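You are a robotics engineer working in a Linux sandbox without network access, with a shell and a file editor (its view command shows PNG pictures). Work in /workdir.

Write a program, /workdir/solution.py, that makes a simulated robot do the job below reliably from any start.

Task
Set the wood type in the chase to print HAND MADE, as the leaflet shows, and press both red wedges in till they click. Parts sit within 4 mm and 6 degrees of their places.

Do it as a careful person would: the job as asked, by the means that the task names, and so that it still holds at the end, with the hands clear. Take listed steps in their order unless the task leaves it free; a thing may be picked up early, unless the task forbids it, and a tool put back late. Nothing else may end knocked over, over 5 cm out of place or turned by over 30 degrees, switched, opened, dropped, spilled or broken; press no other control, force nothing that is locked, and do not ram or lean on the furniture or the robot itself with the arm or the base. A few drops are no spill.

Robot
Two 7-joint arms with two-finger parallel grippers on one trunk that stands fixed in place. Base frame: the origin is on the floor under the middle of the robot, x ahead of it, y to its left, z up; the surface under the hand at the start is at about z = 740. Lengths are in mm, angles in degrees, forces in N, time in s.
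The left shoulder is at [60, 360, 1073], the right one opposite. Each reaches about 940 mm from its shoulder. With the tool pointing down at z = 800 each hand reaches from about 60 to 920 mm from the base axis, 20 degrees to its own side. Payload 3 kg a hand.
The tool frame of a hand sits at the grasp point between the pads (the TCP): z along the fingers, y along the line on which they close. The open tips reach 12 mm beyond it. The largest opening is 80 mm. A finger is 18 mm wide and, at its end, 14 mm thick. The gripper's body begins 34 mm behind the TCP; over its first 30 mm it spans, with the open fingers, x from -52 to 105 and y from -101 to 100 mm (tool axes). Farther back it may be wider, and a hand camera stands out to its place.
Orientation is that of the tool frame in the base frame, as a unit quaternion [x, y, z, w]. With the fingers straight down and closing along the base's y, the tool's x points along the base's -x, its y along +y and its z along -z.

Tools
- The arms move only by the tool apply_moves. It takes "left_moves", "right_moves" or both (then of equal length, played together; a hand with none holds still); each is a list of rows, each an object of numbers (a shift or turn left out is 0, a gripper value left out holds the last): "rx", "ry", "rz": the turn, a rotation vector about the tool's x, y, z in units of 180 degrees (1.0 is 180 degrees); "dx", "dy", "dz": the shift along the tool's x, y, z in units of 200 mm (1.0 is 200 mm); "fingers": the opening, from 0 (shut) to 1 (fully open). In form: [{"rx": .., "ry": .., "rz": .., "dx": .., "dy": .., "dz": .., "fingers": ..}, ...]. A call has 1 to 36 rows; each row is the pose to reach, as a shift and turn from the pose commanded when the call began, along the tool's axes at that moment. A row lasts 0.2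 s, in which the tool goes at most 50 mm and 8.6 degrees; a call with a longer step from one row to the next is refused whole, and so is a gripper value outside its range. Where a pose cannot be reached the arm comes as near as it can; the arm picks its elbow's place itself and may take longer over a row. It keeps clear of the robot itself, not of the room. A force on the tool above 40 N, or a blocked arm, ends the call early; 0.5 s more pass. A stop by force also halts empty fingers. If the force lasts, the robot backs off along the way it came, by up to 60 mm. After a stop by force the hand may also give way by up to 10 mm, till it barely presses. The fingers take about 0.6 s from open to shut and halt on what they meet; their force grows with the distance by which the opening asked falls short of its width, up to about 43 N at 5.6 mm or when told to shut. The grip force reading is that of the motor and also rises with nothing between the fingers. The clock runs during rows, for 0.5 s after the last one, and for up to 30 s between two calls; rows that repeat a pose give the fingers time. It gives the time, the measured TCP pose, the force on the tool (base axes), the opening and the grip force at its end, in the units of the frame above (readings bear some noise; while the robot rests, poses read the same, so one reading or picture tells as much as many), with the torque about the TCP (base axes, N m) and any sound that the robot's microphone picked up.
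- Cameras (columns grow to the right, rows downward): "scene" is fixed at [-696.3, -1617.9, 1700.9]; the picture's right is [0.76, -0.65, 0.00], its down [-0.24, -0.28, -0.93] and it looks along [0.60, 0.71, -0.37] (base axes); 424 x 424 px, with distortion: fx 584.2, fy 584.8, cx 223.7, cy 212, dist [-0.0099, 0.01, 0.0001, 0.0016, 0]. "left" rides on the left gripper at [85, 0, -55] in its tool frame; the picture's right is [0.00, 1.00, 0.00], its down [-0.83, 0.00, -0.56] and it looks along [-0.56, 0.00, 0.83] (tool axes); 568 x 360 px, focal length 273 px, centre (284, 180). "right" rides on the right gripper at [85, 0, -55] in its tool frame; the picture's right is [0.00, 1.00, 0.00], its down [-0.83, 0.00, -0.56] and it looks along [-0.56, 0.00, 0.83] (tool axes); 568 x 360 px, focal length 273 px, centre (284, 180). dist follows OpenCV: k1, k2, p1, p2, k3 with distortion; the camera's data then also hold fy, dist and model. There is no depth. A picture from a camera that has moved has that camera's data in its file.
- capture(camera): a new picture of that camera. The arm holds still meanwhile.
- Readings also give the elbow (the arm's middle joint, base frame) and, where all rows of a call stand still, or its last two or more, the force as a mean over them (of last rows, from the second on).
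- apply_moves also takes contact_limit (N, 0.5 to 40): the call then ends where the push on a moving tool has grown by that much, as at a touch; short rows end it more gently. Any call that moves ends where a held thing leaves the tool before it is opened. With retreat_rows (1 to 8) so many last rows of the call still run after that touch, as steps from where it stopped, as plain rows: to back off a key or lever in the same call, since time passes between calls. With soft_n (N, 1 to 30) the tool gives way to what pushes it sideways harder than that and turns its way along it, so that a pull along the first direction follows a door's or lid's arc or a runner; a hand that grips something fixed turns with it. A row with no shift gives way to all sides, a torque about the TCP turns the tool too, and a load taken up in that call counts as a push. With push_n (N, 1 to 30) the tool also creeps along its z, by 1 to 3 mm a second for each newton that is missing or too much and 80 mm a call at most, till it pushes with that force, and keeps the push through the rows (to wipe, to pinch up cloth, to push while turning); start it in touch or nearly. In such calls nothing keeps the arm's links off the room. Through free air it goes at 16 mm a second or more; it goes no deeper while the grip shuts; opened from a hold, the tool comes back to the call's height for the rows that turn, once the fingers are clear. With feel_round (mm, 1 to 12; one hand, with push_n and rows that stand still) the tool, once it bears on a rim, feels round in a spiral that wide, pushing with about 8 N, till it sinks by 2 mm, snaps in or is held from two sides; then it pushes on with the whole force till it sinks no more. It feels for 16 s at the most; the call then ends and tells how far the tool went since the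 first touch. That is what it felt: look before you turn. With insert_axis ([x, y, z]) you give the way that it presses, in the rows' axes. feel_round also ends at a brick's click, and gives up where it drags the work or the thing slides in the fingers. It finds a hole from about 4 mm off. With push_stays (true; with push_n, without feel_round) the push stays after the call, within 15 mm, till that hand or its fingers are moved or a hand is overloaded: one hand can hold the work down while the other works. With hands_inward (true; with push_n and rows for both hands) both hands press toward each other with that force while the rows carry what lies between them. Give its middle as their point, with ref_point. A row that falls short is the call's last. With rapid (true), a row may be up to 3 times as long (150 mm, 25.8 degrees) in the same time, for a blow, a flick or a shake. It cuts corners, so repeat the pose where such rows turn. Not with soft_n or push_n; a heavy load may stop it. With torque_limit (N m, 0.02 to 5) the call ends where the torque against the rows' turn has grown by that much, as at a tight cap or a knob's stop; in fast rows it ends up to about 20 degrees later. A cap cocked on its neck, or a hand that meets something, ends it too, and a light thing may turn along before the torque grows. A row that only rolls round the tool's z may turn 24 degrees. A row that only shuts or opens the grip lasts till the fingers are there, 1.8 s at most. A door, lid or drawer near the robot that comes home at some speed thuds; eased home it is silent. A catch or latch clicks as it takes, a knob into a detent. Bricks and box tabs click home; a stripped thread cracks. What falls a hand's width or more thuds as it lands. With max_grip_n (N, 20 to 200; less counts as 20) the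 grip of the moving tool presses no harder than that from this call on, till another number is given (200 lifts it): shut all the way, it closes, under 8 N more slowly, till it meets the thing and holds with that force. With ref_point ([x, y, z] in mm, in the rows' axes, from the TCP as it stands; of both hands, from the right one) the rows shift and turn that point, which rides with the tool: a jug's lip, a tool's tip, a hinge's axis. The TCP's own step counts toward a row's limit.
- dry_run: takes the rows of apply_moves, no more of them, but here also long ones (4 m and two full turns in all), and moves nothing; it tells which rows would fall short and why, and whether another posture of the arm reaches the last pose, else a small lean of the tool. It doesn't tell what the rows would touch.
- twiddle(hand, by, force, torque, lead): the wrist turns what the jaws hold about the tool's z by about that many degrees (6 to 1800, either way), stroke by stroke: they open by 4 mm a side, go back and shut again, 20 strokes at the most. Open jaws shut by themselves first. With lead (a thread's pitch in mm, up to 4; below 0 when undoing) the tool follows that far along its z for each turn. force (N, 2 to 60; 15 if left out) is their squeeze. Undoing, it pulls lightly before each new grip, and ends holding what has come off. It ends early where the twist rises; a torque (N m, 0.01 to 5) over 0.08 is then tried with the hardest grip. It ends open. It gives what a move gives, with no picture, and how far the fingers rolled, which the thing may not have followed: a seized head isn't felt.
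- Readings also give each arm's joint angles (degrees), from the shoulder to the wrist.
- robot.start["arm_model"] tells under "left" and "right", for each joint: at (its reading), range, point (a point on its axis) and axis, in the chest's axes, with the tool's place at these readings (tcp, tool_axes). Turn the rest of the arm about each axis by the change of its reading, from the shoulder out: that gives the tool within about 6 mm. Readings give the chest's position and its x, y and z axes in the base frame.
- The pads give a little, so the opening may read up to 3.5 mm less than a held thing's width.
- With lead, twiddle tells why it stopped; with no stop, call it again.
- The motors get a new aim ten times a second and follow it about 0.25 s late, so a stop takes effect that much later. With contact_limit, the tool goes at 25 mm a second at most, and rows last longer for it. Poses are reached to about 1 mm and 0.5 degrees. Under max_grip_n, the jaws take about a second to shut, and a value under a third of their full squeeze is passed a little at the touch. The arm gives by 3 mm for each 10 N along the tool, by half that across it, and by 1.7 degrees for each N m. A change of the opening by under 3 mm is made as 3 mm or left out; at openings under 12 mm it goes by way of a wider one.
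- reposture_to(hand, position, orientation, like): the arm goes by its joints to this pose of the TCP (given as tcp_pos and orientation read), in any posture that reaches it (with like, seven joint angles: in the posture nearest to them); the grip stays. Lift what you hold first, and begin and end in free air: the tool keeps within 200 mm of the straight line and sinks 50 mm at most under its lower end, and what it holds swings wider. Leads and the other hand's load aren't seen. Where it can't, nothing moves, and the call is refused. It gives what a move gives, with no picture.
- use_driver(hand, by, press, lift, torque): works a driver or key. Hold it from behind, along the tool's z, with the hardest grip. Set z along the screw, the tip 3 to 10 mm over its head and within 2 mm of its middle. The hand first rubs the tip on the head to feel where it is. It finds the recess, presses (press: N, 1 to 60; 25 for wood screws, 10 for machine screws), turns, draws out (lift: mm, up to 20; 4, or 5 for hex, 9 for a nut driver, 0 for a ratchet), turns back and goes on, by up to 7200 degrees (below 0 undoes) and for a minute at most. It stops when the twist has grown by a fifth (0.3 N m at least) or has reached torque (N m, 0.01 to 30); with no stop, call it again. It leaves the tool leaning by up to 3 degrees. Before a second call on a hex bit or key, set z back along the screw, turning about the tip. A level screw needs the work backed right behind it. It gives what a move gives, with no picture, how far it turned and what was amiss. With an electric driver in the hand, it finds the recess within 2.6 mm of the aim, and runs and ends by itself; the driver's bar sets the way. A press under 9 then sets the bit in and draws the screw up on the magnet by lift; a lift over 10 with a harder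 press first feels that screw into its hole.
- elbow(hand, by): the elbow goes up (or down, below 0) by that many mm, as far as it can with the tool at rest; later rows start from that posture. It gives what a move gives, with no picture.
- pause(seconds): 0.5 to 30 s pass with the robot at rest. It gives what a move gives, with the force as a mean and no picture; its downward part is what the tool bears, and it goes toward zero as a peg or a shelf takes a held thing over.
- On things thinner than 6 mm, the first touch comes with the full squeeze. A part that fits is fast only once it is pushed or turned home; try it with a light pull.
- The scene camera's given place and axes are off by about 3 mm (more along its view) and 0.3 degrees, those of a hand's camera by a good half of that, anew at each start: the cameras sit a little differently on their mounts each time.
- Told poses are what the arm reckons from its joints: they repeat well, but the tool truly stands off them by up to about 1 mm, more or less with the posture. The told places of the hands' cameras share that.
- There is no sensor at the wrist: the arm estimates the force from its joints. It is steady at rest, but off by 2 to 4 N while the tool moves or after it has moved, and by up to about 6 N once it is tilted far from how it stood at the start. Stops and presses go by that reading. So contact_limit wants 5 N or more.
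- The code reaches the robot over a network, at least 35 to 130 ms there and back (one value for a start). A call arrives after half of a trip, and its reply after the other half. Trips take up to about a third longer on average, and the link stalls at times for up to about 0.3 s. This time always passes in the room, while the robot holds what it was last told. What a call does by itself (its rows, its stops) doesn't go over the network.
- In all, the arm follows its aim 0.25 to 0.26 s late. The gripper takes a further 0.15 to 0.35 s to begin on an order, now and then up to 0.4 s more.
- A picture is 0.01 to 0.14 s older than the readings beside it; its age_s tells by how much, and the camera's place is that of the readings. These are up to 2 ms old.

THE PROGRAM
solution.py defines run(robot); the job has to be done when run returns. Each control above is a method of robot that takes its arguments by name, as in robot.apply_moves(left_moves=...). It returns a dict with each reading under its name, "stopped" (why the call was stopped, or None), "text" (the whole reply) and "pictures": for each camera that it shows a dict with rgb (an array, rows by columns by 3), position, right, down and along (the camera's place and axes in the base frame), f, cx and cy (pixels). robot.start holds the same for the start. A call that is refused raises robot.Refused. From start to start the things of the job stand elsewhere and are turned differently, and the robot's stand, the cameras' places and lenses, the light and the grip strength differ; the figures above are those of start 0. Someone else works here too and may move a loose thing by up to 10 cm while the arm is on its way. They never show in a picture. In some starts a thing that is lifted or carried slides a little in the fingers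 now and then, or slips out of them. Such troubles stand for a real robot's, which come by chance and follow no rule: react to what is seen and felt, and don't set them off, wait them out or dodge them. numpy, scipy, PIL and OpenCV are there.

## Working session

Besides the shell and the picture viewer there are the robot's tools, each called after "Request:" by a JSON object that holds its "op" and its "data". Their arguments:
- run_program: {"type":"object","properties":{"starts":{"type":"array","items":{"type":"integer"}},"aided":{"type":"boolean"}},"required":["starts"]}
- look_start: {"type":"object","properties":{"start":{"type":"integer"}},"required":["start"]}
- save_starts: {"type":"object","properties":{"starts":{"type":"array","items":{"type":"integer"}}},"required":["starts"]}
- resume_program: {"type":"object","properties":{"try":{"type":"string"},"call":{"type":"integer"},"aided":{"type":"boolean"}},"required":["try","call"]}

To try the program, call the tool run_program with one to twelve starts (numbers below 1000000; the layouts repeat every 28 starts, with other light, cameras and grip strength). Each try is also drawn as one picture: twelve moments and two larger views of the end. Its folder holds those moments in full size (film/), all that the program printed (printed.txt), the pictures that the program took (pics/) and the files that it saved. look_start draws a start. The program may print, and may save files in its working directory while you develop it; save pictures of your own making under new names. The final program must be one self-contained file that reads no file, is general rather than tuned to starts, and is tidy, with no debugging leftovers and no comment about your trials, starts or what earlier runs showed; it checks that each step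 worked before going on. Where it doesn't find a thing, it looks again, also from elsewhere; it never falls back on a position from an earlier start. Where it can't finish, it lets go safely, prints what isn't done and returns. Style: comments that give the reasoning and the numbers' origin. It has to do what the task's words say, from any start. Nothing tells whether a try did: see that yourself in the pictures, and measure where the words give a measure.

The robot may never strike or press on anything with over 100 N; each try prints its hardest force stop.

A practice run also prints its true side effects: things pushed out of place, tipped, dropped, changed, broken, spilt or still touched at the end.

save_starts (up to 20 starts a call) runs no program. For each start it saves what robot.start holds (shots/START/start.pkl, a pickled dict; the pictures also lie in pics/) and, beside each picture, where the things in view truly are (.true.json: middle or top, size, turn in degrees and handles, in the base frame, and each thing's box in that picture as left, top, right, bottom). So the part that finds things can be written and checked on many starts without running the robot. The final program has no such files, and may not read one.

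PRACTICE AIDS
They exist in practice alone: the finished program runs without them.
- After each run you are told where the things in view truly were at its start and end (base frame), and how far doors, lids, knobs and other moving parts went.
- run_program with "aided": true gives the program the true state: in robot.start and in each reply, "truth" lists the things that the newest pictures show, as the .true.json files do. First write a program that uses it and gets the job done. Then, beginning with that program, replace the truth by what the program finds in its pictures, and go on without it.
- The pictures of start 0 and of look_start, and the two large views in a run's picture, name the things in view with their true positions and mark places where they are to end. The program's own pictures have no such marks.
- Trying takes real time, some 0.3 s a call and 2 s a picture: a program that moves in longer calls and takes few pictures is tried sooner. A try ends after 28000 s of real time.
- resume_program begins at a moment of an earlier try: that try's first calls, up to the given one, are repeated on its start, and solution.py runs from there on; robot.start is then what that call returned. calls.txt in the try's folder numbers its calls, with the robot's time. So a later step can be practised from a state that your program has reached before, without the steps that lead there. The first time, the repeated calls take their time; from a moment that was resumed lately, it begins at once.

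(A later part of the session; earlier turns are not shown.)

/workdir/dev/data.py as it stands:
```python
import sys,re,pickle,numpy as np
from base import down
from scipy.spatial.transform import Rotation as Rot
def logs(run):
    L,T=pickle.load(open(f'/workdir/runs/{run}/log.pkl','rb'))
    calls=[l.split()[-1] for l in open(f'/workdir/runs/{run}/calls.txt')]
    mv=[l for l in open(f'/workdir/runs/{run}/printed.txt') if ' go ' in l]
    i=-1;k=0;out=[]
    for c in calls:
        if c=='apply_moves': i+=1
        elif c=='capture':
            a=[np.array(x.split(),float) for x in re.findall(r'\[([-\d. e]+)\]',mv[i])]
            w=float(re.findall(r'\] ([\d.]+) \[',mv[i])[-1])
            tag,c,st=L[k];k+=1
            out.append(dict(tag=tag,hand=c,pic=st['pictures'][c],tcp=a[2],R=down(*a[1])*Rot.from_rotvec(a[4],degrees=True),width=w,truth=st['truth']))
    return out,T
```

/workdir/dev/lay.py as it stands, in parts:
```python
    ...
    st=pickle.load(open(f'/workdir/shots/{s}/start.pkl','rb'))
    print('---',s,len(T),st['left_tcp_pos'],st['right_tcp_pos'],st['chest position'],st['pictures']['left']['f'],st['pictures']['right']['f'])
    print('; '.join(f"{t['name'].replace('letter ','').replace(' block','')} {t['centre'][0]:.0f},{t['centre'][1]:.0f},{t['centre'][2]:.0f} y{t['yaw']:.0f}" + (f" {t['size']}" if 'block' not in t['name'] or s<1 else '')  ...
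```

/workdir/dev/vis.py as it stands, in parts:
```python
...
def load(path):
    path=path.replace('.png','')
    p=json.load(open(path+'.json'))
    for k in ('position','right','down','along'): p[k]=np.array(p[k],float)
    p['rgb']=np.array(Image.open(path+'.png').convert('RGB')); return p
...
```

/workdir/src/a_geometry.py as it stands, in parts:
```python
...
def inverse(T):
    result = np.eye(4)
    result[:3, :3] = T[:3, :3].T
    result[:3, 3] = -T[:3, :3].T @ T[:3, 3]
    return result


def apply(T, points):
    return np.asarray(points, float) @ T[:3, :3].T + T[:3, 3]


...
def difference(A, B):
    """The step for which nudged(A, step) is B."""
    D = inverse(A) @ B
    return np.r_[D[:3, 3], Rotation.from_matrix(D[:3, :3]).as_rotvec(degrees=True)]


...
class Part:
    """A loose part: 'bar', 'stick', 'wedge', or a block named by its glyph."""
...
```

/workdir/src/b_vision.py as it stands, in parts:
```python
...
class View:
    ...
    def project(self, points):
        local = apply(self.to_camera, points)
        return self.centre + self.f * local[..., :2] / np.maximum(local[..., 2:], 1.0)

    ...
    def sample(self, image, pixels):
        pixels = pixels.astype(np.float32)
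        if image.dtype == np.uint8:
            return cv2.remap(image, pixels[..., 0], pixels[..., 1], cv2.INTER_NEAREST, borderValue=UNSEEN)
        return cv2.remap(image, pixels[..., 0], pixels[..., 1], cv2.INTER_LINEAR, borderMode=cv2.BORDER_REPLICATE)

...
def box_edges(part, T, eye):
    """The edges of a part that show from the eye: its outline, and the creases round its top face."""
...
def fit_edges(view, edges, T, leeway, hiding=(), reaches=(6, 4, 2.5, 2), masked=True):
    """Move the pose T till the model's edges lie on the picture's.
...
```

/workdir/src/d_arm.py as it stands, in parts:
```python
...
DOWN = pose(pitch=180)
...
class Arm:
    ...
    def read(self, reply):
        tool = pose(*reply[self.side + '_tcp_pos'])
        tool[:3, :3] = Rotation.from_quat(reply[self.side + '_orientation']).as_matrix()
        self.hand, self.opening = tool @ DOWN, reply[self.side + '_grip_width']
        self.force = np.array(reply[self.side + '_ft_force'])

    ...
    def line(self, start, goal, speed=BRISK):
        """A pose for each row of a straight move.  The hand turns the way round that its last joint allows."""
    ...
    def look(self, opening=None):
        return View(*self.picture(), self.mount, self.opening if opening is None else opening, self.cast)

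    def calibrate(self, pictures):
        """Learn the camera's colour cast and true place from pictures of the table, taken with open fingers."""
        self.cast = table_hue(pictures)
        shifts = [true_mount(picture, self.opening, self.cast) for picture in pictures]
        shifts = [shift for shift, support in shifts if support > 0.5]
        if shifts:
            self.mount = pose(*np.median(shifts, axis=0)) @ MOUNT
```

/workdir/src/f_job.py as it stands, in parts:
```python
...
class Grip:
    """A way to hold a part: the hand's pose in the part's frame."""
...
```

Request:
{"op": "run_program", "data": {"starts": [5], "aided": true}}

```text
start 5: the program ran to its end; ended at 168 s after 114 calls; force stops 0; side effects: none; picture: runs/010_start5/film.png
truly, at the start (base frame, mm): iron chase middle [438.0, 175.0, 747.0], turned -178.0 degrees; letter h block middle [685.0, 152.0, 752.0], turned -4.0 degrees; letter a block middle [763.0, -20.0, 752.0], turned 162.0 degrees; letter n block middle [417.0, 309.0, 752.0], turned -17.0 degrees; letter d block middle [535.0, -55.0, 752.0], turned -77.0 degrees; leaf block middle [486.0, 406.0, 752.0], turned -178.0 degrees; leaf block middle [564.0, -130.0, 752.0], turned -73.0 degrees; letter m block middle [690.0, -8.0, 752.0], turned -167.0 degrees; letter a block middle [641.0, 308.0, 752.0], turned 14.0 degrees; letter d block middle [370.0, -126.0, 752.0], turned -105.0 degrees; letter e block middle [791.0, 146.0, 752.0], turned -14.0 degrees; spacing bar middle [690.0, 396.0, 749.0], turned 163.0 degrees; spacing bar middle [754.0, 286.0, 749.0], turned 172.0 degrees; side stick middle [737.0, -197.0, 749.0], turned 66.0 degrees; locking wedge middle [652.0, 67.0, 750.0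], turned -17.0 degrees; locking wedge middle [575.0, 80.0, 750.0], turned -58.0 degrees
truly, at the end (base frame, mm): iron chase middle [438.0, 175.0, 747.0], turned -178.0 degrees; letter h block middle [391.0, 130.0, 757.0], turned 2.0 degrees; letter a block middle [763.0, -20.0, 752.0], turned 162.0 degrees; letter n block middle [447.0, 131.0, 757.0], turned 2.0 degrees; letter d block middle [475.0, 132.0, 757.0], turned -178.0 degrees; leaf block middle [505.0, 134.0, 762.0], turned -178.0 degrees; leaf block middle [564.0, -130.0, 752.0], turned -73.0 degrees; letter m block middle [690.0, -8.0, 752.0], turned -167.0 degrees; letter a block middle [419.0, 131.0, 757.0], turned -178.0 degrees; letter d block middle [370.0, -126.0, 752.0], turned -105.0 degrees; letter e block middle [791.0, 146.0, 752.0], turned -14.0 degrees; spacing bar middle [641.0, 348.0, 749.0], turned 152.0 degrees; spacing bar middle [754.0, 282.0, 749.0], turned 176.0 degrees; side stick middle [367.0, 172.0, 754.0], turned 92.0 degrees; locking wedge middle [652.0, 67.0, 750.0], turned -17.0 degrees; locking wedge middle [575.0, 80.0, 750.0], turned -58.0 degrees
 speed=EASY)
    ~~~~~~~~~~~^^^^^^^^^^^^^^^^^^^^^^^^^^^^^^^^^^^^^^^^^^^^^^^^^^^^^^^^^^^^^^^^^^^^^^^^^^^^^^^
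  File "solution.py", line 868, in travel
    raise Trouble(stopped)
<run_path>.Trouble: stopped in row 5 (left hand): the held thing left the tool; the commanded pose is now the measured one
```

```bash
cd /workdir && cut -c1-260 runs/010_start5/log.txt | head -150
```

```text
   #1 t2 l n5 [339.9, 440.2, 1100.2] F [1.9, -0.8, -1.1] w 80.0 j [-6, -51, -9, 157, -7, 73, -10]  
   #2 t4 r n10 [339.8, -439.3, 1099.8] F [0.2, 2.4, -0.2] w 80.0 j [8, -53, -20, 156, -16, 76, 0]  
   #3 t6 l n6 [479.8, 399.6, 999.6] F [0.3, 1.0, -1.5] w 80.0 j [0, -6, -4, 134, -2, 71, -3]  
   #4 pic [438.0, 175.0] -178.0 
   #5 t8 l n8 [480.3, 134.7, 1000.3] F [-0.3, 0.6, -2.5] w 80.0 j [14, 2, 11, 124, 8, 71, 22]  
   #6 pic [438.0, 175.0] -178.0 
   #7 t10 l n7 [740.1, 135.9, 999.1] F [0.4, -0.3, -1.8] w 80.0 j [14, 55, 7, 43, 0, 101, 19]  
   #8 pic [438.0, 175.0] -178.0 
   #9 t13 l n8 [739.4, 400.2, 999.5] F [-0.5, -1.3, -3.0] w 80.0 j [-4, 42, 1, 64, -2, 93, -2]  
   #10 pic [438.0, 175.0] -178.0 
   #11 t16 l n10 [339.6, 439.9, 1100.1] F [0.3, -0.1, 0.5] w 80.0 j [-10, -50, -4, 157, -4, 73, -12]  
   #12 t18 r n6 [479.9, -399.4, 999.5] F [0.7, 2.5, 0.5] w 80.0 j [20, -6, -24, 133, -4, 71, -2]  
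   #13 pic [438.0, 175.0] -178.0 
   #14 t20 r n8 [480.0, -134.7, 1000.3] F [-0.3, 1.3, -0.7] w 80.0 j [33, 2, -8, 124, 9, 71, 21]  
   #15 pic [438.0, 175.0] -178.0 
   #16 t22 r n7 [739.9, -135.1, 998.9] F [0.5, 0.7, 0.4] w 80.0 j [21, 55, -10, 42, 13, 102, 14]  
   #17 pic [438.0, 175.0] -178.0 
   #18 t24 r n8 [740.1, -400.2, 999.7] F [0.5, 1.4, -0.5] w 80.0 j [6, 43, -15, 64, 8, 93, -7]  
   #19 pic [438.0, 175.0] -178.0 
   #20 t34 r n10 [737.5, -198.2, 817.9] F [1.7, 0.1, 0.2] w 80.0 j [14, 44, -1, 91, 1, 45, -52]  
   #21 pic [438.0, 175.0] -178.0 
   #22 t36 r n5 [736.8, -196.9, 782.8] F [-1.2, 0.4, 0.3] w 31.6 j [14, 48, -1, 90, 0, 42, -52]  
   #23 t37 r n5 [737.6, -196.5, 762.1] F [-0.2, 1.3, 0.1] w 31.6 j [14, 51, 0, 88, 0, 41, -52]  
   #24 t39 r n3 [737.0, -196.5, 761.9] F [0.6, 1.3, 0.3] w 17.2 j [14, 51, 0, 89, 0, 41, -52]  
   #25 t40 r n2 [736.9, -196.7, 797.5] F [0.1, 1.4, -1.4] w 17.2 j [14, 47, 0, 90, 0, 43, -52]  
   #26 t45 r n23 [369.9, 180.0, 798.4] F [1.0, 1.8, -0.7] w 17.1 j [53, 36, 7, 110, -8, 34, -25]  
   #27 pic [438.0, 175.0] -178.0 stick 68,-6,46 y88
   #28 t46 r n4 [370.8, 175.1, 779.3] F [0.3, 0.8, -0.3] w 17.1 j [50, 38, 9, 114, -7, 25, -28]  
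   #29 t48 r n7 [367.3, 173.0, 775.0] F [1.0, 5.4, 0.4] w 17.1 j [53, 39, 7, 111, -8, 31, -26]  
   #30 t49 r n2 [367.5, 173.0, 769.9] F [0.1, 2.5, 1.4] w 17.1 j [53, 39, 7, 111, -9, 31, -26]  
stick drop 0.5 None [0.1 1.2 1. ] hold [ 0.23 -0.03 -0.41  0.01  0.09  0.04] 0.9873417721518988 [0.21 0.11 0.46 0.28 0.51 0.09] chase 0.8631178707224335 [0.17 0.14 0.33 0.22 0.19 0.12] [438.61 174.37 739.92] -178.55715807007613
   #31 t51 r n3 [367.4, 172.2, 768.6] F [0.1, 1.4, 0.4] w 23.1 j [53, 39, 7, 111, -9, 30, -26]  
   #32 t52 r n3 [367.6, 171.4, 823.3] F [1.3, 1.6, -0.9] w 23.1 j [52, 32, 8, 113, -8, 36, -26]  
   #33 pic [438.0, 175.0] -178.0 stick 71,1,14 y-90
   #34 t56 r n16 [339.6, -439.5, 1099.0] F [-0.6, 1.5, -0.2] w 80.0 j [5, -52, -18, 156, -14, 75, -2]  
   #35 t61 l n21 [656.1, 177.4, 842.7] F [0.4, 0.0, -0.8] w 80.0 j [15, 31, 2, 110, -2, 39, -150]  
   #36 t62 l n3 [685.2, 151.9, 817.6] F [0.8, 0.0, 0.3] w 80.0 j [14, 39, 5, 101, -5, 40, -162]  
   #37 pic [438.0, 175.0] -178.0 stick 71,1,14 y-90
   #38 t64 l n5 [684.1, 153.7, 785.6] F [1.3, -1.2, 0.5] w 54.0 j [15, 42, 4, 101, -4, 37, -163]  
   #39 t65 l n5 [683.8, 153.8, 762.6] F [0.0, -0.8, 0.8] w 54.0 j [15, 45, 4, 100, -5, 35, -162]  
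   #40 t67 l n3 [683.7, 153.8, 762.4] F [0.6, 0.1, 0.5] w 39.1 j [15, 45, 4, 100, -5, 35, -162]  
   #41 t68 l n2 [684.1, 153.7, 798.6] F [-0.5, 0.6, -1.2] w 39.1 j [14, 41, 4, 101, -5, 38, -162]  
   #42 t71 l n14 [394.5, 129.9, 798.8] F [0.7, -1.4, 0.4] w 39.1 j [29, 13, 5, 154, -4, 13, -141]  
   #43 pic [438.0, 175.0] -178.0 h 45,43,48 y0; stick 71,1,14 y-90
   #44 t72 l n4 [393.9, 130.2, 779.1] F [1.9, 0.3, -1.3] w 39.1 j [32, 17, 1, 154, -8, 8, -137]  
   #45 t73 l n2 [390.7, 130.4, 779.4] F [3.4, -0.4, 1.5] w 39.1 j [32, 17, 1, 154, -8, 8, -136]  
   #46 t75 l n3 [390.8, 130.0, 768.8] F [1.0, -1.5, 0.2] w 39.1 j [33, 19, 0, 154, -9, 6, -136]  
H drop 1.0 None [0.1 0.1 0.2] hold [ 0.16  0.01  0.65 -0.05 -1.54  0.04] 0.9787234042553191 [0.49 0.16 0.35 0.27 0.51 0.28] chase 0.7405660377358491 [0.43 0.13 0.3  0.22 0.2  0.18] [437.79 175.36 740.2 ] -177.8506533240346
   #47 t76 l n3 [390.8, 130.1, 768.9] F [0.5, -1.4, 0.2] w 45.1 j [33, 19, 0, 154, -9, 6, -136]  
   #48 t77 l n3 [390.3, 130.3, 823.7] F [-0.5, -0.3, -1.1] w 45.1 j [29, 8, 5, 156, -6, 15, -138]  
   #49 pic [438.0, 175.0] -178.0 h 48,43,17 y0; stick 71,1,14 y-90
   #50 t82 l n21 [611.3, 284.9, 818.2] F [0.6, -0.5, -1.1] w 80.0 j [35, 29, -26, 124, 24, 32, -18]  
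   #51 t84 l n4 [643.1, 307.0, 817.9] F [-0.5, 0.5, -1.7] w 80.0 j [35, 34, -29, 118, 28, 35, 0]  
   #52 pic [438.0, 175.0] -178.0 h 48,43,17 y0; stick 71,1,14 y-90
   #53 t86 l n5 [642.1, 308.4, 785.0] F [2.1, -0.2, -0.6] w 54.0 j [33, 38, -26, 117, 31, 32, -2]  
   #54 t87 l n5 [642.8, 308.8, 762.0] F [-0.7, -0.6, -0.6] w 54.0 j [32, 41, -26, 116, 34, 31, -4]  
   #55 t89 l n3 [642.8, 308.7, 762.0] F [-0.6, -0.8, -0.7] w 39.1 j [32, 41, -26, 116, 34, 31, -4]  
   #56 t90 l n2 [642.2, 308.4, 798.0] F [2.0, 0.6, -2.1] w 39.1 j [34, 36, -28, 118, 31, 34, -2]  
   #57 t94 l n21 [449.8, 153.9, 799.2] F [0.7, 0.0, -0.6] w 39.1 j [23, 16, 4, 148, -4, 16, -122]  
   #58 t96 l n4 [423.0, 131.6, 799.5] F [1.1, 0.7, -1.3] w 39.1 j [21, 16, 10, 150, -10, 15, -138]  
   #59 pic [438.0, 175.0] -178.0 h 48,43,17 y0; a 17,43,49 y0; stick 71,1,14 y-90
   #60 t97 l n4 [423.2, 130.7, 780.4] F [0.9, 0.0, -1.0] w 39.1 j [22, 19, 8, 149, -12, 12, -136]  
   #61 t98 l n2 [419.8, 131.0, 780.3] F [2.1, -1.5, -0.1] w 39.1 j [22, 19, 8, 149, -12, 12, -136]  
   #62 t99 l n3 [419.3, 131.1, 768.6] F [1.0, 0.3, -1.5] w 39.1 j [23, 21, 7, 149, -13, 10, -135]  
A drop 0.5 None [-0.3  0.3 -0. ] hold [ 1.66 -0.   -0.63 -0.02 -0.41  0.02] 0.7608695652173914 [0.8  0.29 0.56 0.28 0.82 0.29] chase 0.7196652719665272 [0.34 0.12 0.2  0.23 0.18 0.17] [437.65 175.37 739.79] -177.89731707366516
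   #63 t101 l n3 [419.3, 131.1, 768.6] F [1.2, 0.2, -1.5] w 45.1 j [23, 21, 7, 149, -13, 10, -135]  
   #64 t102 l n3 [419.5, 131.2, 823.3] F [0.4, 0.8, -1.8] w 45.1 j [18, 11, 13, 151, -8, 18, -140]  
   #65 pic [438.0, 175.0] -178.0 h 49,43,17 y0; a 20,43,17 y0; stick 71,1,14 y-90
   #66 t104 l n6 [418.8, 308.1, 817.5] F [1.9, 0.7, -0.6] w 80.0 j [-3, 5, 10, 162, -3, 13, -186]  
   #67 pic [438.0, 175.0] -178.0 h 49,43,17 y0; a 20,43,17 y0; stick 71,1,14 y-90
   #68 t106 l n5 [416.6, 309.8, 785.5] F [0.8, -0.1, -0.2] w 54.0 j [2, 12, 4, 161, -6, 7, -184]  
   #69 t107 l n5 [416.8, 310.0, 762.3] F [-0.8, -0.8, -0.6] w 54.0 j [4, 18, 2, 160, -8, 3, -182]  
   #70 t109 l n3 [416.9, 310.0, 762.4] F [-0.6, -0.7, -0.6] w 39.1 j [4, 18, 2, 160, -8, 3, -182]  
   #71 t110 l n2 [416.9, 310.3, 798.3] F [0.0, -0.4, -0.7] w 39.1 j [0, 9, 6, 162, -6, 9, -184]  
   #72 t112 l n9 [449.4, 132.6, 798.6] F [-0.6, -0.6, -1.2] w 39.1 j [25, 18, 5, 146, -5, 17, -144]  
   #73 pic [438.0, 175.0] -178.0 h 49,43,17 y0; n -10,43,48 y-1; a 20,43,17 y0; stick 71,1,14 y-90
   #74 t114 l n4 [451.1, 131.5, 779.3] F [-0.4, 0.7, 1.5] w 39.1 j [27, 21, 2, 145, -8, 12, -141]  
   #75 t115 l n2 [447.4, 131.7, 779.9] F [0.6, -0.4, -0.9] w 39.1 j [27, 21, 2, 146, -8, 12, -141]  
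   #76 t116 l n3 [447.2, 131.4, 768.4] F [1.8, -0.7, 0.1] w 39.1 j [28, 23, 2, 146, -8, 10, -140]  
N drop 1.0 None [-0.2 -0.2 -0.1] hold [ 0.53  0.06  0.43 -0.   -1.76 -0.02] 0.925531914893617 [0.51 0.17 0.38 0.28 0.51 0.28] chase 0.7389937106918238 [0.12 0.17 0.19 0.21 0.15 0.12] [437.97 175.03 739.8 ] -177.88084404348453
   #77 t118 l n3 [447.2, 131.5, 768.4] F [1.6, -0.7, 0.4] w 45.1 j [28, 23, 2, 146, -8, 10, -140]  
   #78 t119 l n3 [447.6, 132.5, 823.5] F [1.5, -0.2, 0.2] w 45.1 j [25, 13, 5, 148, -6, 18, -142]  
   #79 pic [438.0, 175.0] -178.0 h 49,43,17 y0; n -8,44,17 y0; a 21,43,17 y0; stick 71,1,14 y-90
   #80 t122 l n14 [536.2, -55.8, 818.2] F [-0.3, 1.4, -0.1] w 80.0 j [52, 36, -12, 108, 11, 37, -42]  
   #81 pic [438.0, 175.0] -178.0 h 49,43,17 y0; n -8,44,17 y0; a 21,43,17 y0; stick 71,1,14 y-90
   #82 t124 l n5 [536.5, -55.3, 785.3] F [0.8, 1.2, 0.4] w 54.0 j [51, 40, -10, 107, 12, 34, -43]  
   #83 t126 l n5 [536.1, -56.0, 762.4] F [0.9, -0.8, -0.4] w 54.0 j [51, 42, -10, 106, 12, 32, -43]  
   #84 t128 l n3 [536.3, -55.2, 762.2] F [1.0, -0.1, 0.2] w 39.1 j [50, 42, -9, 106, 12, 32, -43]  
   #85 t129 l n2 [535.8, -54.7, 798.0] F [-0.1, -1.1, -0.6] w 39.1 j [51, 38, -10, 108, 11, 35, -42]  
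   #86 t132 l n14 [479.0, 133.0, 798.4] F [0.9, -1.1, -1.0] w 39.1 j [18, 20, 9, 141, -9, 20, -143]  
   #87 pic [438.0, 175.0] -178.0 h 49,43,17 y0; n -8,44,17 y0; d -40,43,48 y0; a 21,43,17 y0; stick 71,1,14 y-90
   #88 t133 l n4 [478.3, 132.7, 780.1] F [-0.1, -1.1, 0.9] w 39.1 j [23, 23, 4, 141, -11, 14, -141]  
   #89 t134 l n2 [474.7, 132.8, 780.2] F [1.0, 0.1, -1.6] w 39.1 j [23, 23, 4, 142, -11, 14, -140]  
   #90 t136 l n3 [475.2, 132.7, 768.8] F [1.2, 0.3, -0.1] w 39.1 j [24, 25, 3, 141, -11, 12, -140]  
D drop 1.0 None [ 0.2  0.4 -0.2] hold [ 0.67  0.06  0.64 -0.02 -2.23 -0.01] 0.9680851063829787 [0.47 0.16 0.36 0.27 0.57 0.28] chase 0.7518610421836228 [0.15 0.18 0.23 0.2  0.14 0.12] [438.61 174.21 740.46] -177.8957957434481
   #91 t137 l n3 [475.2, 132.7, 768.7] F [0.9, 0.2, 0.0] w 45.1 j [24, 25, 3, 141, -11, 12, -140]  
   #92 t138 l n3 [474.8, 132.3, 823.5] F [0.4, 0.6, -1.3] w 45.1 j [21, 15, 7, 144, -9, 19, -142]  
   #93 pic [438.0, 175.0] -178.0 h 49,43,17 y0; n -7,44,17 y0; d -36,44,17 y0; a 21,43,17 y0; stick 71,1,14 y-90
   #94 t140 l n8 [487.6, 405.6, 817.9] F [0.8, 0.8, -0.9] w 80.0 j [-7, 12, 1, 150, 0, 18, -184]  
   #95 pic [438.0, 175.0] -178.0 h 49,43,17 y0; n -7,44,17 y0; d -36,44,17 y0; a 21,43,17 y0; stick 71,1,14 y-90
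   #96 t142 l n5 [485.5, 406.7, 785.4] F [0.2, -0.5, -0.7] w 54.0 j [-7, 18, 1, 150, 0, 12, -183]  
   #97 t144 l n5 [485.2, 406.9, 762.9] F [0.8, 1.1, 0.5] w 54.0 j [-8, 22, 1, 148, -1, 9, -183]  
   #98 t146 l n3 [485.2, 406.9, 762.8] F [0.7, 1.1, 0.6] w 39.1 j [-8, 22, 1, 148, -1, 9, -183]  
   #99 t147 l n2 [485.2, 406.9, 798.6] F [1.7, -0.7, -2.0] w 39.1 j [-8, 15, 2, 150, -1, 15, -183]  
   #100 t150 l n13 [506.9, 132.8, 798.7] F [0.2, -0.1, 0.2] w 39.1 j [21, 23, 5, 136, -6, 22, -147]  
   #101 pic [438.0, 175.0] -178.0 h 49,43,17 y0; n -7,44,17 y0; d -36,44,17 y0; leaf -67,44,48 y0; a 21,43,17 y0; stick 71,1,14 y-90
   #102 t151 l n4 [509.6, 134.5, 781.8] F [1.0, -1.0, -0.5] w 39.1 j [21, 25, 4, 136, -7, 19, -146]  
   #103 t152 l n2 [506.3, 134.7, 781.7] F [1.9, 1.0, -0.9] w 39.1 j [22, 25, 4, 136, -7, 18, -146]  
   #104 t153 l n3 [506.6, 134.2, 777.5] F [0.6, -0.5, 0.5] w 39.1 j [22, 26, 4, 136, -7, 18, -146] stopped in row 3 (left hand): the force on the tool changed by as much as was asked; the c 
leaf drop 0.5 stopped in row 3 (left hand): the force on the tool changed by as much as was asked; the commanded pose now lies on the row's line, as far along as the tool got [0.5 0.  6.8] hold [ 2.03 -0.01 -1.56 -0.01 -0.66  0.01] 0.7021276595744681 [0.77 0.2
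   #105 t155 l n3 [506.1, 134.3, 777.4] F [1.6, 0.3, 0.2] w 45.1 j [22, 26, 4, 136, -7, 18, -145]  
   #106 t156 l n3 [505.8, 134.5, 832.3] F [0.9, 0.0, -2.4] w 45.1 j [20, 17, 7, 138, -6, 25, -147]  
   #107 pic [438.0, 175.0] -178.0 h 49,43,17 y0; n -7,44,17 y0; d -35,44,17 y0; leaf -66,43,22 y0; a 21,43,17 y0; stick 71,1,14 y-90
   #108 t161 l n22 [691.6, 395.5, 818.9] F [-0.4, -0.3, 0.5] w 80.0 j [21, 38, -25, 107, 24, 40, -35]  
   #109 pic [438.0, 175.0] -178.0 h 49,43,17 y0; n -7,44,17 y0; d -35,44,17 y0; leaf -66,43,22 y0; a 21,43,17 y0; stick 71,1,14 y-90
   #110 t163 l n5 [691.1, 397.3, 784.5] F [0.8, -0.9, -0.1] w 30.0 j [19, 42, -23, 106, 26, 37, -36]  
   #111 t165 l n5 [691.0, 396.4, 763.6] F [0.7, -1.8, -1.5] w 30.0 j [18, 45, -22, 105, 26, 35, -36]  
   #112 t166 l n3 [691.1, 396.4, 763.6] F [0.7, -1.8, -1.6] w 15.1 j [18, 45, -22, 105, 26, 35, -36]  
   #113 t167 l n2 [690.8, 397.1, 798.8] F [-0.9, 0.4, 0.0] w 15.1 j [20, 41, -24, 107, 26, 38, -36]  
   #114 t168 l n22 [638.4, 345.7, 799.5] F [0.6, 0.0, -0.1] w 0.0 j [20, 32, -17, 120, 18, 30, -62] stopped in row 5 (left hand): the held thing left the tool; the commanded pose is now the  
Traceback (most recent call last):
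  File "solution.py", line 1082, in run
    globals().get('trial', _run)(REC)
    ~~~~~~~~~~~~~~~~~~~~~~~~~~~~^^^^^
  File "solution.py", line 1045, in run
    job.fill(slot)
    ~~~~~~~~^^^^^^
  File "solution.py", line 1036, in fill
    self.put_in(part, arm, grip, slot)
    ~~~~~~~~~~~^^^^^^^^^^^^^^^^^^^^^^^
  File "solution.py", line 1006, in put_in
    self.travel(arm, bench.chase @ slot.above @ grip.T, part.box(inverse(grip.T)), speed=EASY)
    ~~~~~~~~~~~^^^^^^^^^^^^^^^^^^^^^^^^^^^^^^^^^^^^^^^^^^^^^^^^^^^^^^^^^^^^^^^^^^^^^^^^^^^^^^^
  File "solution.py", line 868, in travel
    raise Trouble(stopped)
<run_path>.Trouble: stopped in row 5 (left hand): the held thing left the tool; the commanded pose is now the measured one
```

View /workdir/runs/010_start5/film.png

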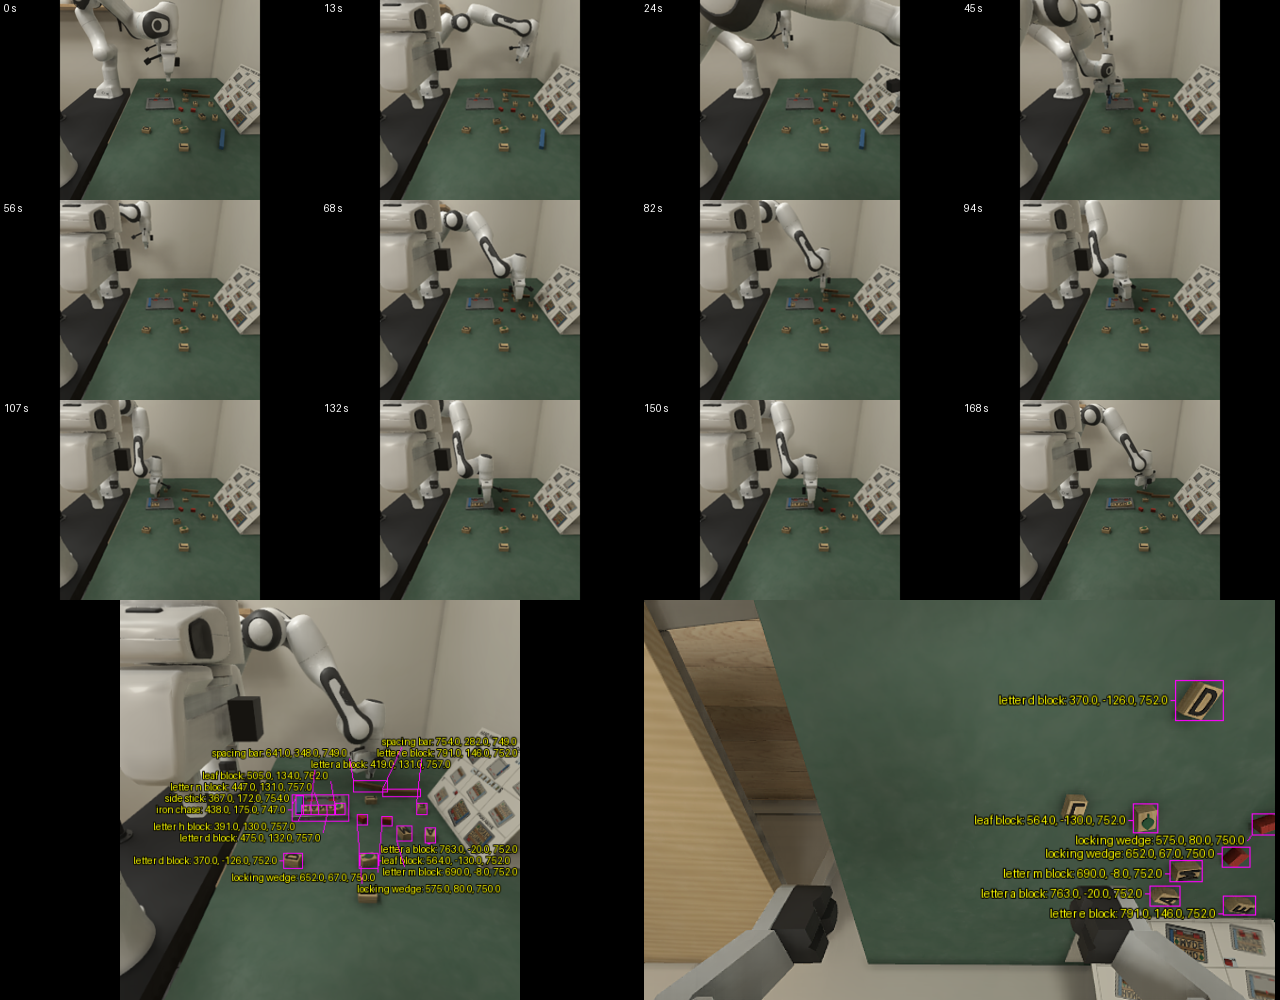

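```bash
cd /workdir && ls runs/010_start5/pics | head -70 | tr '\n' ' '; cat dev/mont.py dev/gl.py dev/lib.py
```

```text
000_left.json 000_left.png 000_right.json 000_right.png 000_scene.json 000_scene.png 005_left.json 005_left.png 007_left.json 007_left.png 009_left.json 009_left.png 012_left.json 012_left.png 016_right.json 016_right.png 018_right.json 018_right.png 020_right.json 020_right.png 023_right.json 023_right.png 026_right.json 026_right.png 034_right.json 034_right.png 041_right.json 041_right.png 047_left.json 047_left.png 054_left.json 054_left.png 061_left.json 061_left.png 065_left.json 065_left.png 074_left.json 074_left.png 081_left.json 081_left.png 083_left.json 083_left.png 090_left.json 090_left.png 097_left.json 097_left.png 100_left.json 100_left.png 107_left.json 107_left.png 113_left.json 113_left.png 116_left.json 116_left.png 123_left.json 123_left.png 129_left.json 129_left.png 132_left.json 132_left.png import sys
from PIL import Image
def mont(files,out='/workdir/dev/m.png',cols=2,scale=1.0,rot=True):
    ims=[Image.open(f).convert('RGB') for f in files]
    if rot: ims=[i.rotate(180) for i in ims]
    ims=[i.resize((int(i.width*scale),int(i.height*scale)),Image.LANCZOS) for i in ims]
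    w=max(i.width for i in ims);h=max(i.height for i in ims)
    W=Image.new('RGB',(w*cols,h*((len(ims)+cols-1)//cols)))
    for i,im in enumerate(ims): W.paste(im,((i%cols)*w,(i//cols)*h))
    W.save(out)
if __name__=='__main__':
    mont(sys.argv[4:],sys.argv[1],int(sys.argv[2]),float(sys.argv[3]))
from lib import *
from data import logs
NAME=lambda n: 'leaf' if n.startswith('leaf') else n.split()[1].upper() if n.startswith('letter') else {'locking wedge':'wedge','side stick':'stick','spacing bar':'bar','iron chase':'chase'}[n]
def views(run):
    D,T=logs(run); out=[]
    for hand in ('left','right'):
        S=[d for d in D if d['hand']==hand]; sv=[d for d in S if d['tag']=='survey']
        cast=table_hue([d['pic'] for d in sv])
        m=np.median([true_mount(d['pic'],d['width'],cast)[0] for d in sv],0); M=pose(*m)@MOUNT
        out+=[(d['tag'],View(d['pic'],toolof(d),M,d['width'],cast)) for d in S]
    return out,[Part(NAME(t['name']),pose(*t['centre'][:2],TABLE,t['yaw'])) for t in T if t['name']!='iron chase'],[pose(*t['centre'][:2],TABLE,t['yaw']) for t in T if t['name']=='iron chase'][0]
if __name__=='__main__':
  acc={}
  for run in ['005_start0','005_start3','005_start5']:
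    V,parts,C=views(run)
    for tag,v in V:
        for p in parts:
            if (v.labels_at(p.box().corners())==UNSEEN).any(): continue
            dist=np.linalg.norm(v.eye-p.T[:3,3])
            if dist>420: continue
            T,sup,spr=fit_edges(v,box_edges(p,p.T,v.eye),p.T,(3,3,0,0,0,3))
            if 0: print(run,p.name,int(dist),difference(p.T,T)[[0,1,5]],'%.2f'%sup,spr[[0,1,5]])
            if p.kind=='block' and sup>0.5 and (v.eye[2]-763)/dist>0.62:
                im=v.sample(v.rgb,v.plan(T@pose(z=23),(18,24),1/6)); acc.setdefault(p.name,[]).append(im/im.mean()*110)
  ims=[]
  for g in GLYPHS:
    im=np.clip(np.mean(acc[g],0),0,255).astype(np.uint8).copy() if g in acc else np.zeros((289,217,3),np.uint8)
    m=np.zeros(im.shape[:2],np.uint8); to=lambda pts:np.round((np.array(pts)+(18,24))*6).astype(np.int32)
    if g=='leaf': cv2.fillPoly(m,[to(LEAF_HALF+[(-x,y) for x,y in LEAF_HALF[::-1]])],1)
    else:
        cv2.polylines(m,[to(s) for s in STROKES[g]],False,1,int(STROKE*6)); m[:7*6]=0; m[41*6:]=0; m[:,:39]=0; m[:,-39:]=0
    cv2.drawContours(im,cv2.findContours(m,cv2.RETR_LIST,cv2.CHAIN_APPROX_NONE)[0],-1,(255,0,0),1)
    cv2.rectangle(im,(24,24),(192,264),(0,255,255),1)
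    ims.append(im[::-1]); print(g,len(acc.get(g,[])),end='; ')
  ims.append(ims[0]*0)
  cv2.imwrite('m.png',np.vstack([np.hstack(ims[:5]),np.hstack(ims[5:])])[...,::-1])
import glob
for _f in sorted(glob.glob('/workdir/src/*.py')): exec(compile(open(_f).read(),_f,'exec'))
np.set_printoptions(suppress=True,precision=2,linewidth=200)
def toolof(d):
    T=np.eye(4); p=d['pic']
    T[:3,:3]=np.array([p['right'],p['down'],p['along']]).T@MOUNT[:3,:3].T
    u,_,v=np.linalg.svd(T[:3,:3]); T[:3,:3]=u@v
    T[:3,3]=d['tcp']; return T
```

```bash
cd /workdir && cat > dev/rv.py <<'E'
from lib import *
import pickle, itertools
NAME=lambda n: 'leaf' if n.startswith('leaf') else n.split()[1].upper() if n.startswith('letter') else {'locking wedge':'wedge','side stick':'stick','spacing bar':'bar','iron chase':'chase'}[n]
class Run:
    def __init__(s,run,cal=None):
        s.start,s.calls=pickle.load(open(f'/workdir/runs/{run}/rec.pkl','rb'))[:2]
        class R: start=s.start
        s.R=R; s.arms={h:Arm(R,h) for h in ('left','right')}
        for h,a in s.arms.items():
            if cal: c=Run(cal).arms[h]; a.mount,a.cast,a.told_off=c.mount,c.cast,c.told_off; continue
            ps=[o['pictures'][h] for n,k,o in s.calls if n=='capture' and k['camera']==h][:4]
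            a.calibrate(ps)
    def pics(s): return [i+1 for i,(n,k,o) in enumerate(s.calls) if n=='capture']
    def view(s,i,opening=None):
        n,k,o=s.calls[i-1]; a=s.arms[k['camera']]
        s.R.capture=lambda camera:o
        last=[oo for nn,kk,oo in s.calls[:i] if a.side+'_grip_width' in oo]
        a.read(last[-1]); return a.look(opening)
    def truth(s,i):
        return [(NAME(t['name']),np.array(t['centre'],float),t['yaw'],t) for t in s.calls[i-1][2].get('truth') or []]
def show(v,pts=(),crop=None,scale=3,lab=False):
    im=np.uint8(np.clip(v.rgb*(110/max(40,np.median(v.rgb))),0,255)) if not lab else np.uint8([[0,90,0],[160,160,160],[230,200,120],[160,90,30],[255,0,0],[0,0,255],[0,255,0]]+[[0,0,0]]*249)[v.label]
    x0,y0,x1,y1=crop or (0,0,im.shape[1],im.shape[0])
    im=cv2.resize(im[y0:y1,x0:x1],None,fx=scale,fy=scale,interpolation=cv2.INTER_CUBIC if not lab else cv2.INTER_NEAREST)
    for P,col in pts:
        for p in (v.project(P)+0.5-(x0,y0))*scale: cv2.circle(im,(int(p[0]),int(p[1])),1,col,-1)
    return np.ascontiguousarray(im[::-1,::-1])
def save(ims,cols=2,fn='/workdir/dev/m.png'):
    h=max(i.shape[0] for i in ims); w=max(i.shape[1] for i in ims); W=np.zeros((h*((len(ims)+cols-1)//cols),w*cols,3),np.uint8)
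    for n,i in enumerate(ims): W[n//cols*h:n//cols*h+i.shape[0],n%cols*w:n%cols*w+i.shape[1]]=i
    cv2.imwrite(fn,W[...,::-1])
E
cd dev && cat > x1.py <<'E'
from rv import *
r=Run('010_start5'); ims=[]
for i in (43,59,87,101):
    v=r.view(i,40); p=Part('H',np.eye(4)); g=Grip(p,True,0,0,0,0); T0=v.tool@DOWN@inverse(g.T)
    T,s,sp=fit_edges(v,box_edges(p,T0,v.eye),T0,(3,.3,3,.3,4,.3),reaches=(12,8,4,2.5))
    print(i,difference(T0,T),s)
    ims.append(show(v,[(apply(T,box_edges(p,T0,v.eye).points),(255,0,0))],(190,40,380,200),3.4))
save(ims)
E
python3 x1.py
```

```text
43 [ 0.16  0.01  0.65 -0.05 -1.54  0.04] 0.9787234042553191
59 [ 1.66 -0.   -0.63 -0.02 -0.41  0.02] 0.7608695652173914
87 [ 0.67  0.06  0.64 -0.02 -2.23 -0.01] 0.9680851063829787
101 [ 2.03 -0.01 -1.56 -0.01 -0.66  0.01] 0.7021276595744681
```

View /workdir/dev/m.png

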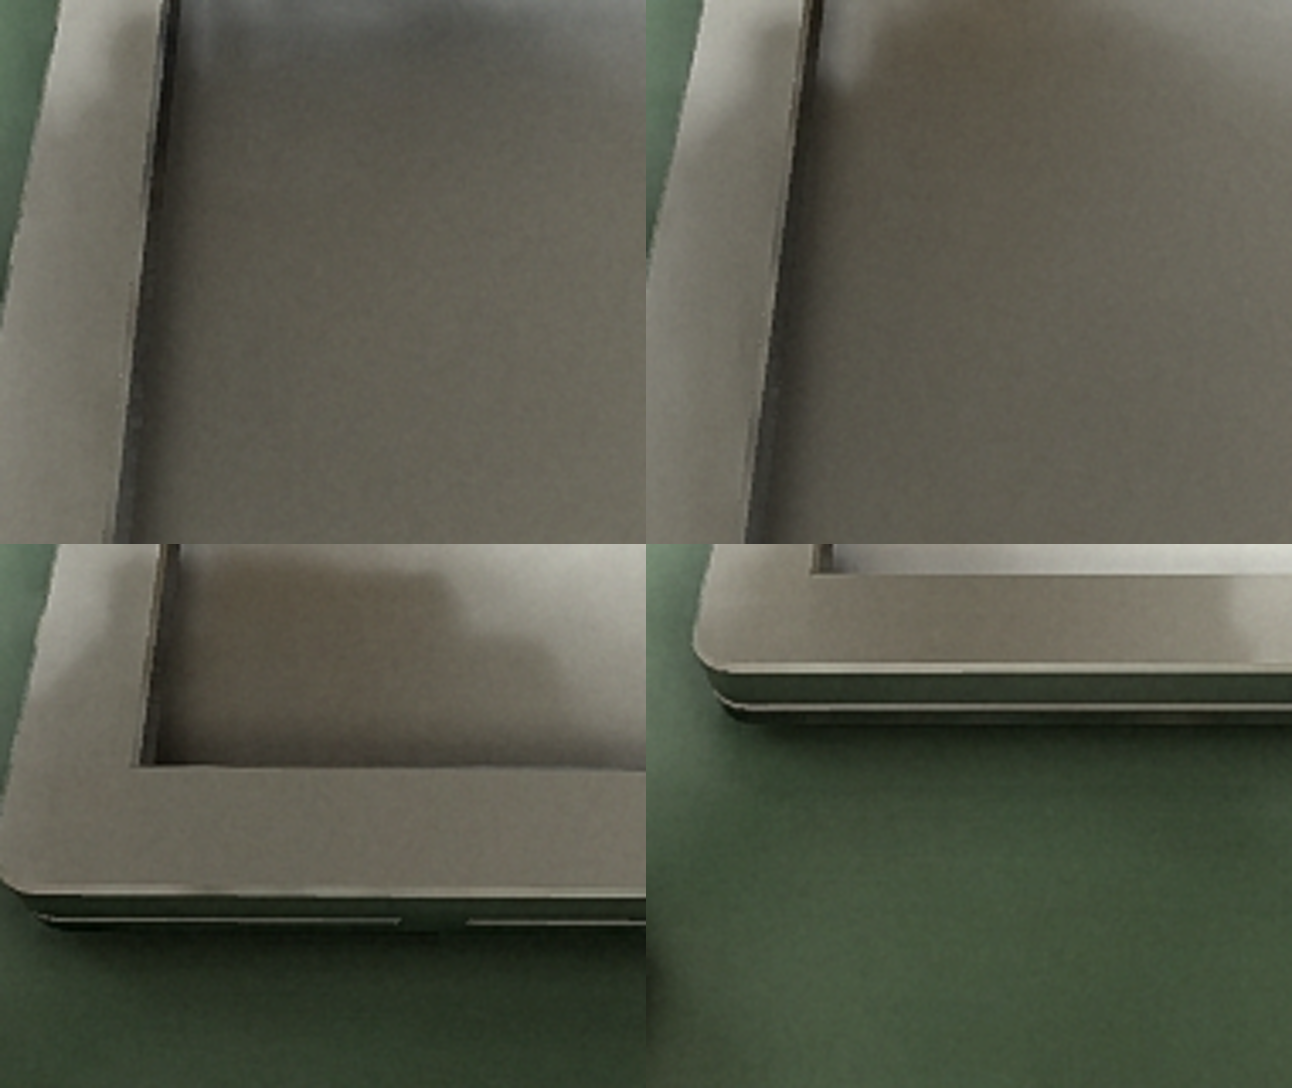

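```bash
cd /workdir/dev && sed -i 's/(190,40,380,200)/(190,200,380,360)/' x1.py && python3 x1.py
```

```text
43 [ 0.16  0.01  0.65 -0.05 -1.54  0.04] 0.9787234042553191
59 [ 1.66 -0.   -0.63 -0.02 -0.41  0.02] 0.7608695652173914
87 [ 0.67  0.06  0.64 -0.02 -2.23 -0.01] 0.9680851063829787
101 [ 2.03 -0.01 -1.56 -0.01 -0.66  0.01] 0.7021276595744681
```

View /workdir/dev/m.png

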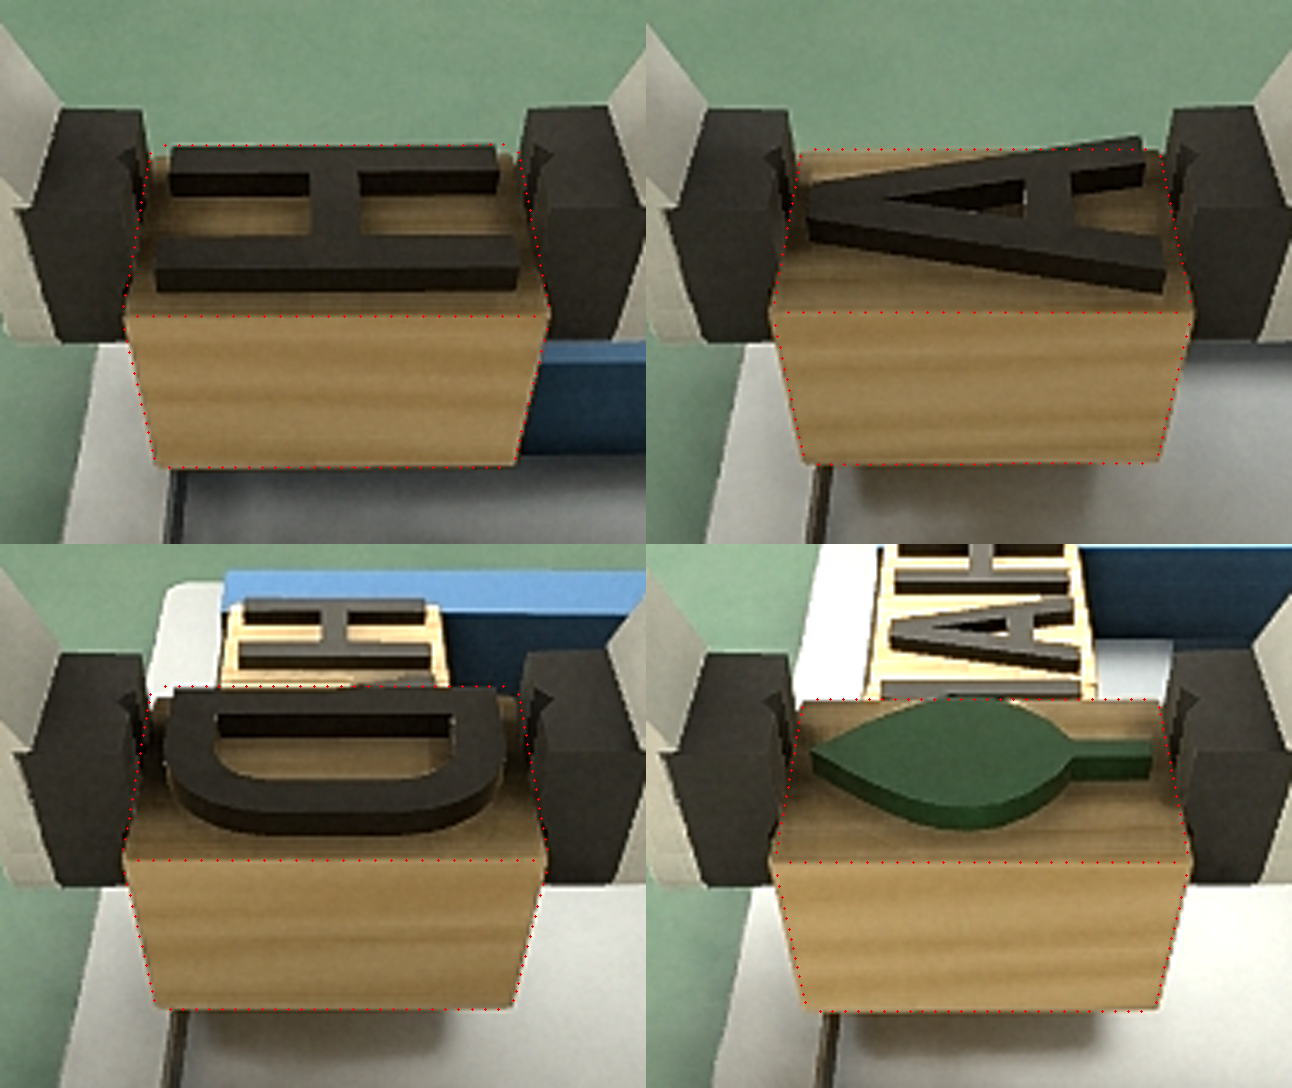

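```bash
cd /workdir/dev && cat > x2.py <<'E'
from rv import *
r=Run('010_start5'); ims=[]
print(r.arms['left'].mount[:3,3])
def edge(v,P0,P1,n,rng=4):
    # subpixel offset (px) along image normal of strongest gradient, several points
    out=[]
    for s in np.linspace(0.15,0.85,9):
        P=np.array(P0)*(1-s)+np.array(P1)*s; p=v.project(P); nn=v.project(P+np.array(n))-p; k=np.linalg.norm(nn); nn/=k
        o=np.arange(-rng,rng+.01,.1); line=p+o[:,None]*nn
        pr=v.sample(v.channels,line[None])[0]; g=np.linalg.norm(pr[10:]-pr[:-10],axis=1); j=g.argmax(); w=np.maximum(g-0.6*g[j],0)*(abs(np.arange(len(g))-j)<15)
        out.append((w@o[5:-5])/w.sum()/k)
    return np.median(out)
for i in (43,59,73,87,101):
    v=r.view(i,40); H=v.tool@DOWN
    zg=r.calls[i-4][2]['left_tcp_pos'][2]-740
    A=lambda x,y,z: apply(H,(x,y,z-zg)); R=lambda *d:H[:3,:3]@d
    print(i,'zg %.1f'%zg,'top front(z) %.2f'%edge(v,A(-14,-20,21),A(-14,20,21),R(0,0,1),6),'bottom(z) %.2f'%edge(v,A(-14,-20,0),A(-14,20,0),R(0,0,1),6),
      'sides hi %.2f %.2f'%(edge(v,A(-14,-20,12),A(-14,-20,20),R(0,-1,0)),edge(v,A(-14,20,12),A(-14,20,20),R(0,1,0))),
      'sides lo %.2f %.2f'%(edge(v,A(-14,-20,1),A(-14,-20,9),R(0,-1,0)),edge(v,A(-14,20,1),A(-14,20,9),R(0,1,0))),
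      'far(z) %.2f'%edge(v,A(14,-19,21),A(14,-13,21),R(0,0,1),5), 'far2 %.2f'%edge(v,A(14,13,21),A(14,19,21),R(0,0,1),5))
for i in (43,59,101): print([t for t in r.truth(i) if t[1][2]>780 or t[0]=='chase'])
E
python3 x2.py | cut -c1-700
```

```text
[ 85.85   0.94 -54.37]
43 zg 22.4 top front(z) 2.01 bottom(z) -0.17 sides hi 0.04 -0.02 sides lo 0.11 -0.05 far(z) 0.23 far2 0.08
59 zg 58.0 top front(z) -0.63 bottom(z) -0.88 sides hi 0.30 0.36 sides lo -0.46 0.57 far(z) -2.50 far2 -1.95
73 zg 22.4 top front(z) 2.00 bottom(z) 0.04 sides hi -0.22 0.08 sides lo -0.15 0.05 far(z) 0.07 far2 0.07
87 zg 22.2 top front(z) 1.84 bottom(z) -0.04 sides hi -0.22 -0.00 sides lo -0.20 -0.07 far(z) 0.26 far2 0.20
101 zg 22.8 top front(z) -0.46 bottom(z) 0.30 sides hi -0.16 0.05 sides lo -0.18 -0.05 far(z) -0.64 far2 -0.68
[('chase', array([438., 175., 747.]), -178.0, {'name': 'iron chase', 'centre': [438.0, 175.0, 747.0], 'size': [190.0, 162.0, 15.0], 'yaw': -178.0, 'tilt': 0, 'foot_top_z': [740.0, 755.0]}), ('H', array([395., 130., 788.]), 2.0, {'name': 'letter h block', 'centre': [395.0, 130.0, 788.0], 'size': [28.0, 40.0, 23.0], 'yaw': 2.0, 'tilt': 0, 'foot_top_z': [777.0, 800.0]})]
[('chase', array([438., 175., 747.]), -178.0, {'name': 'iron chase', 'centre': [438.0, 175.0, 747.0], 'size': [190.0, 162.0, 15.0], 'yaw': -178.0, 'tilt': 0, 'foot_top_z': [740.0, 755.0]}), ('A', array([423., 131., 789.]), -178.0, {'name': 'letter a block', 'centre': [423.0, 131.0, 789.0], 'size': [28.0, 40.0, 23.0], 'yaw': -178.0, 'tilt': 0, 'foot_top_z': [777.0, 801.0]})]
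[('chase', array([438., 175., 747.]), -178.0, {'name': 'iron chase', 'centre': [438.0, 175.0, 747.0], 'size': [190.0, 162.0, 15.0], 'yaw': -178.0, 'tilt': 0, 'foot_top_z': [740.0, 755.0]}), ('leaf', array([507., 133., 788.]), -178.0, {'name': 'leaf block', 'centre': [507.0, 133.0, 788.0], 'size': [28.0, 40.0, 23.0], 'yaw': -178.0, 'tilt': 0, 'foot_top_z': [776.0, 800.0]})]
```

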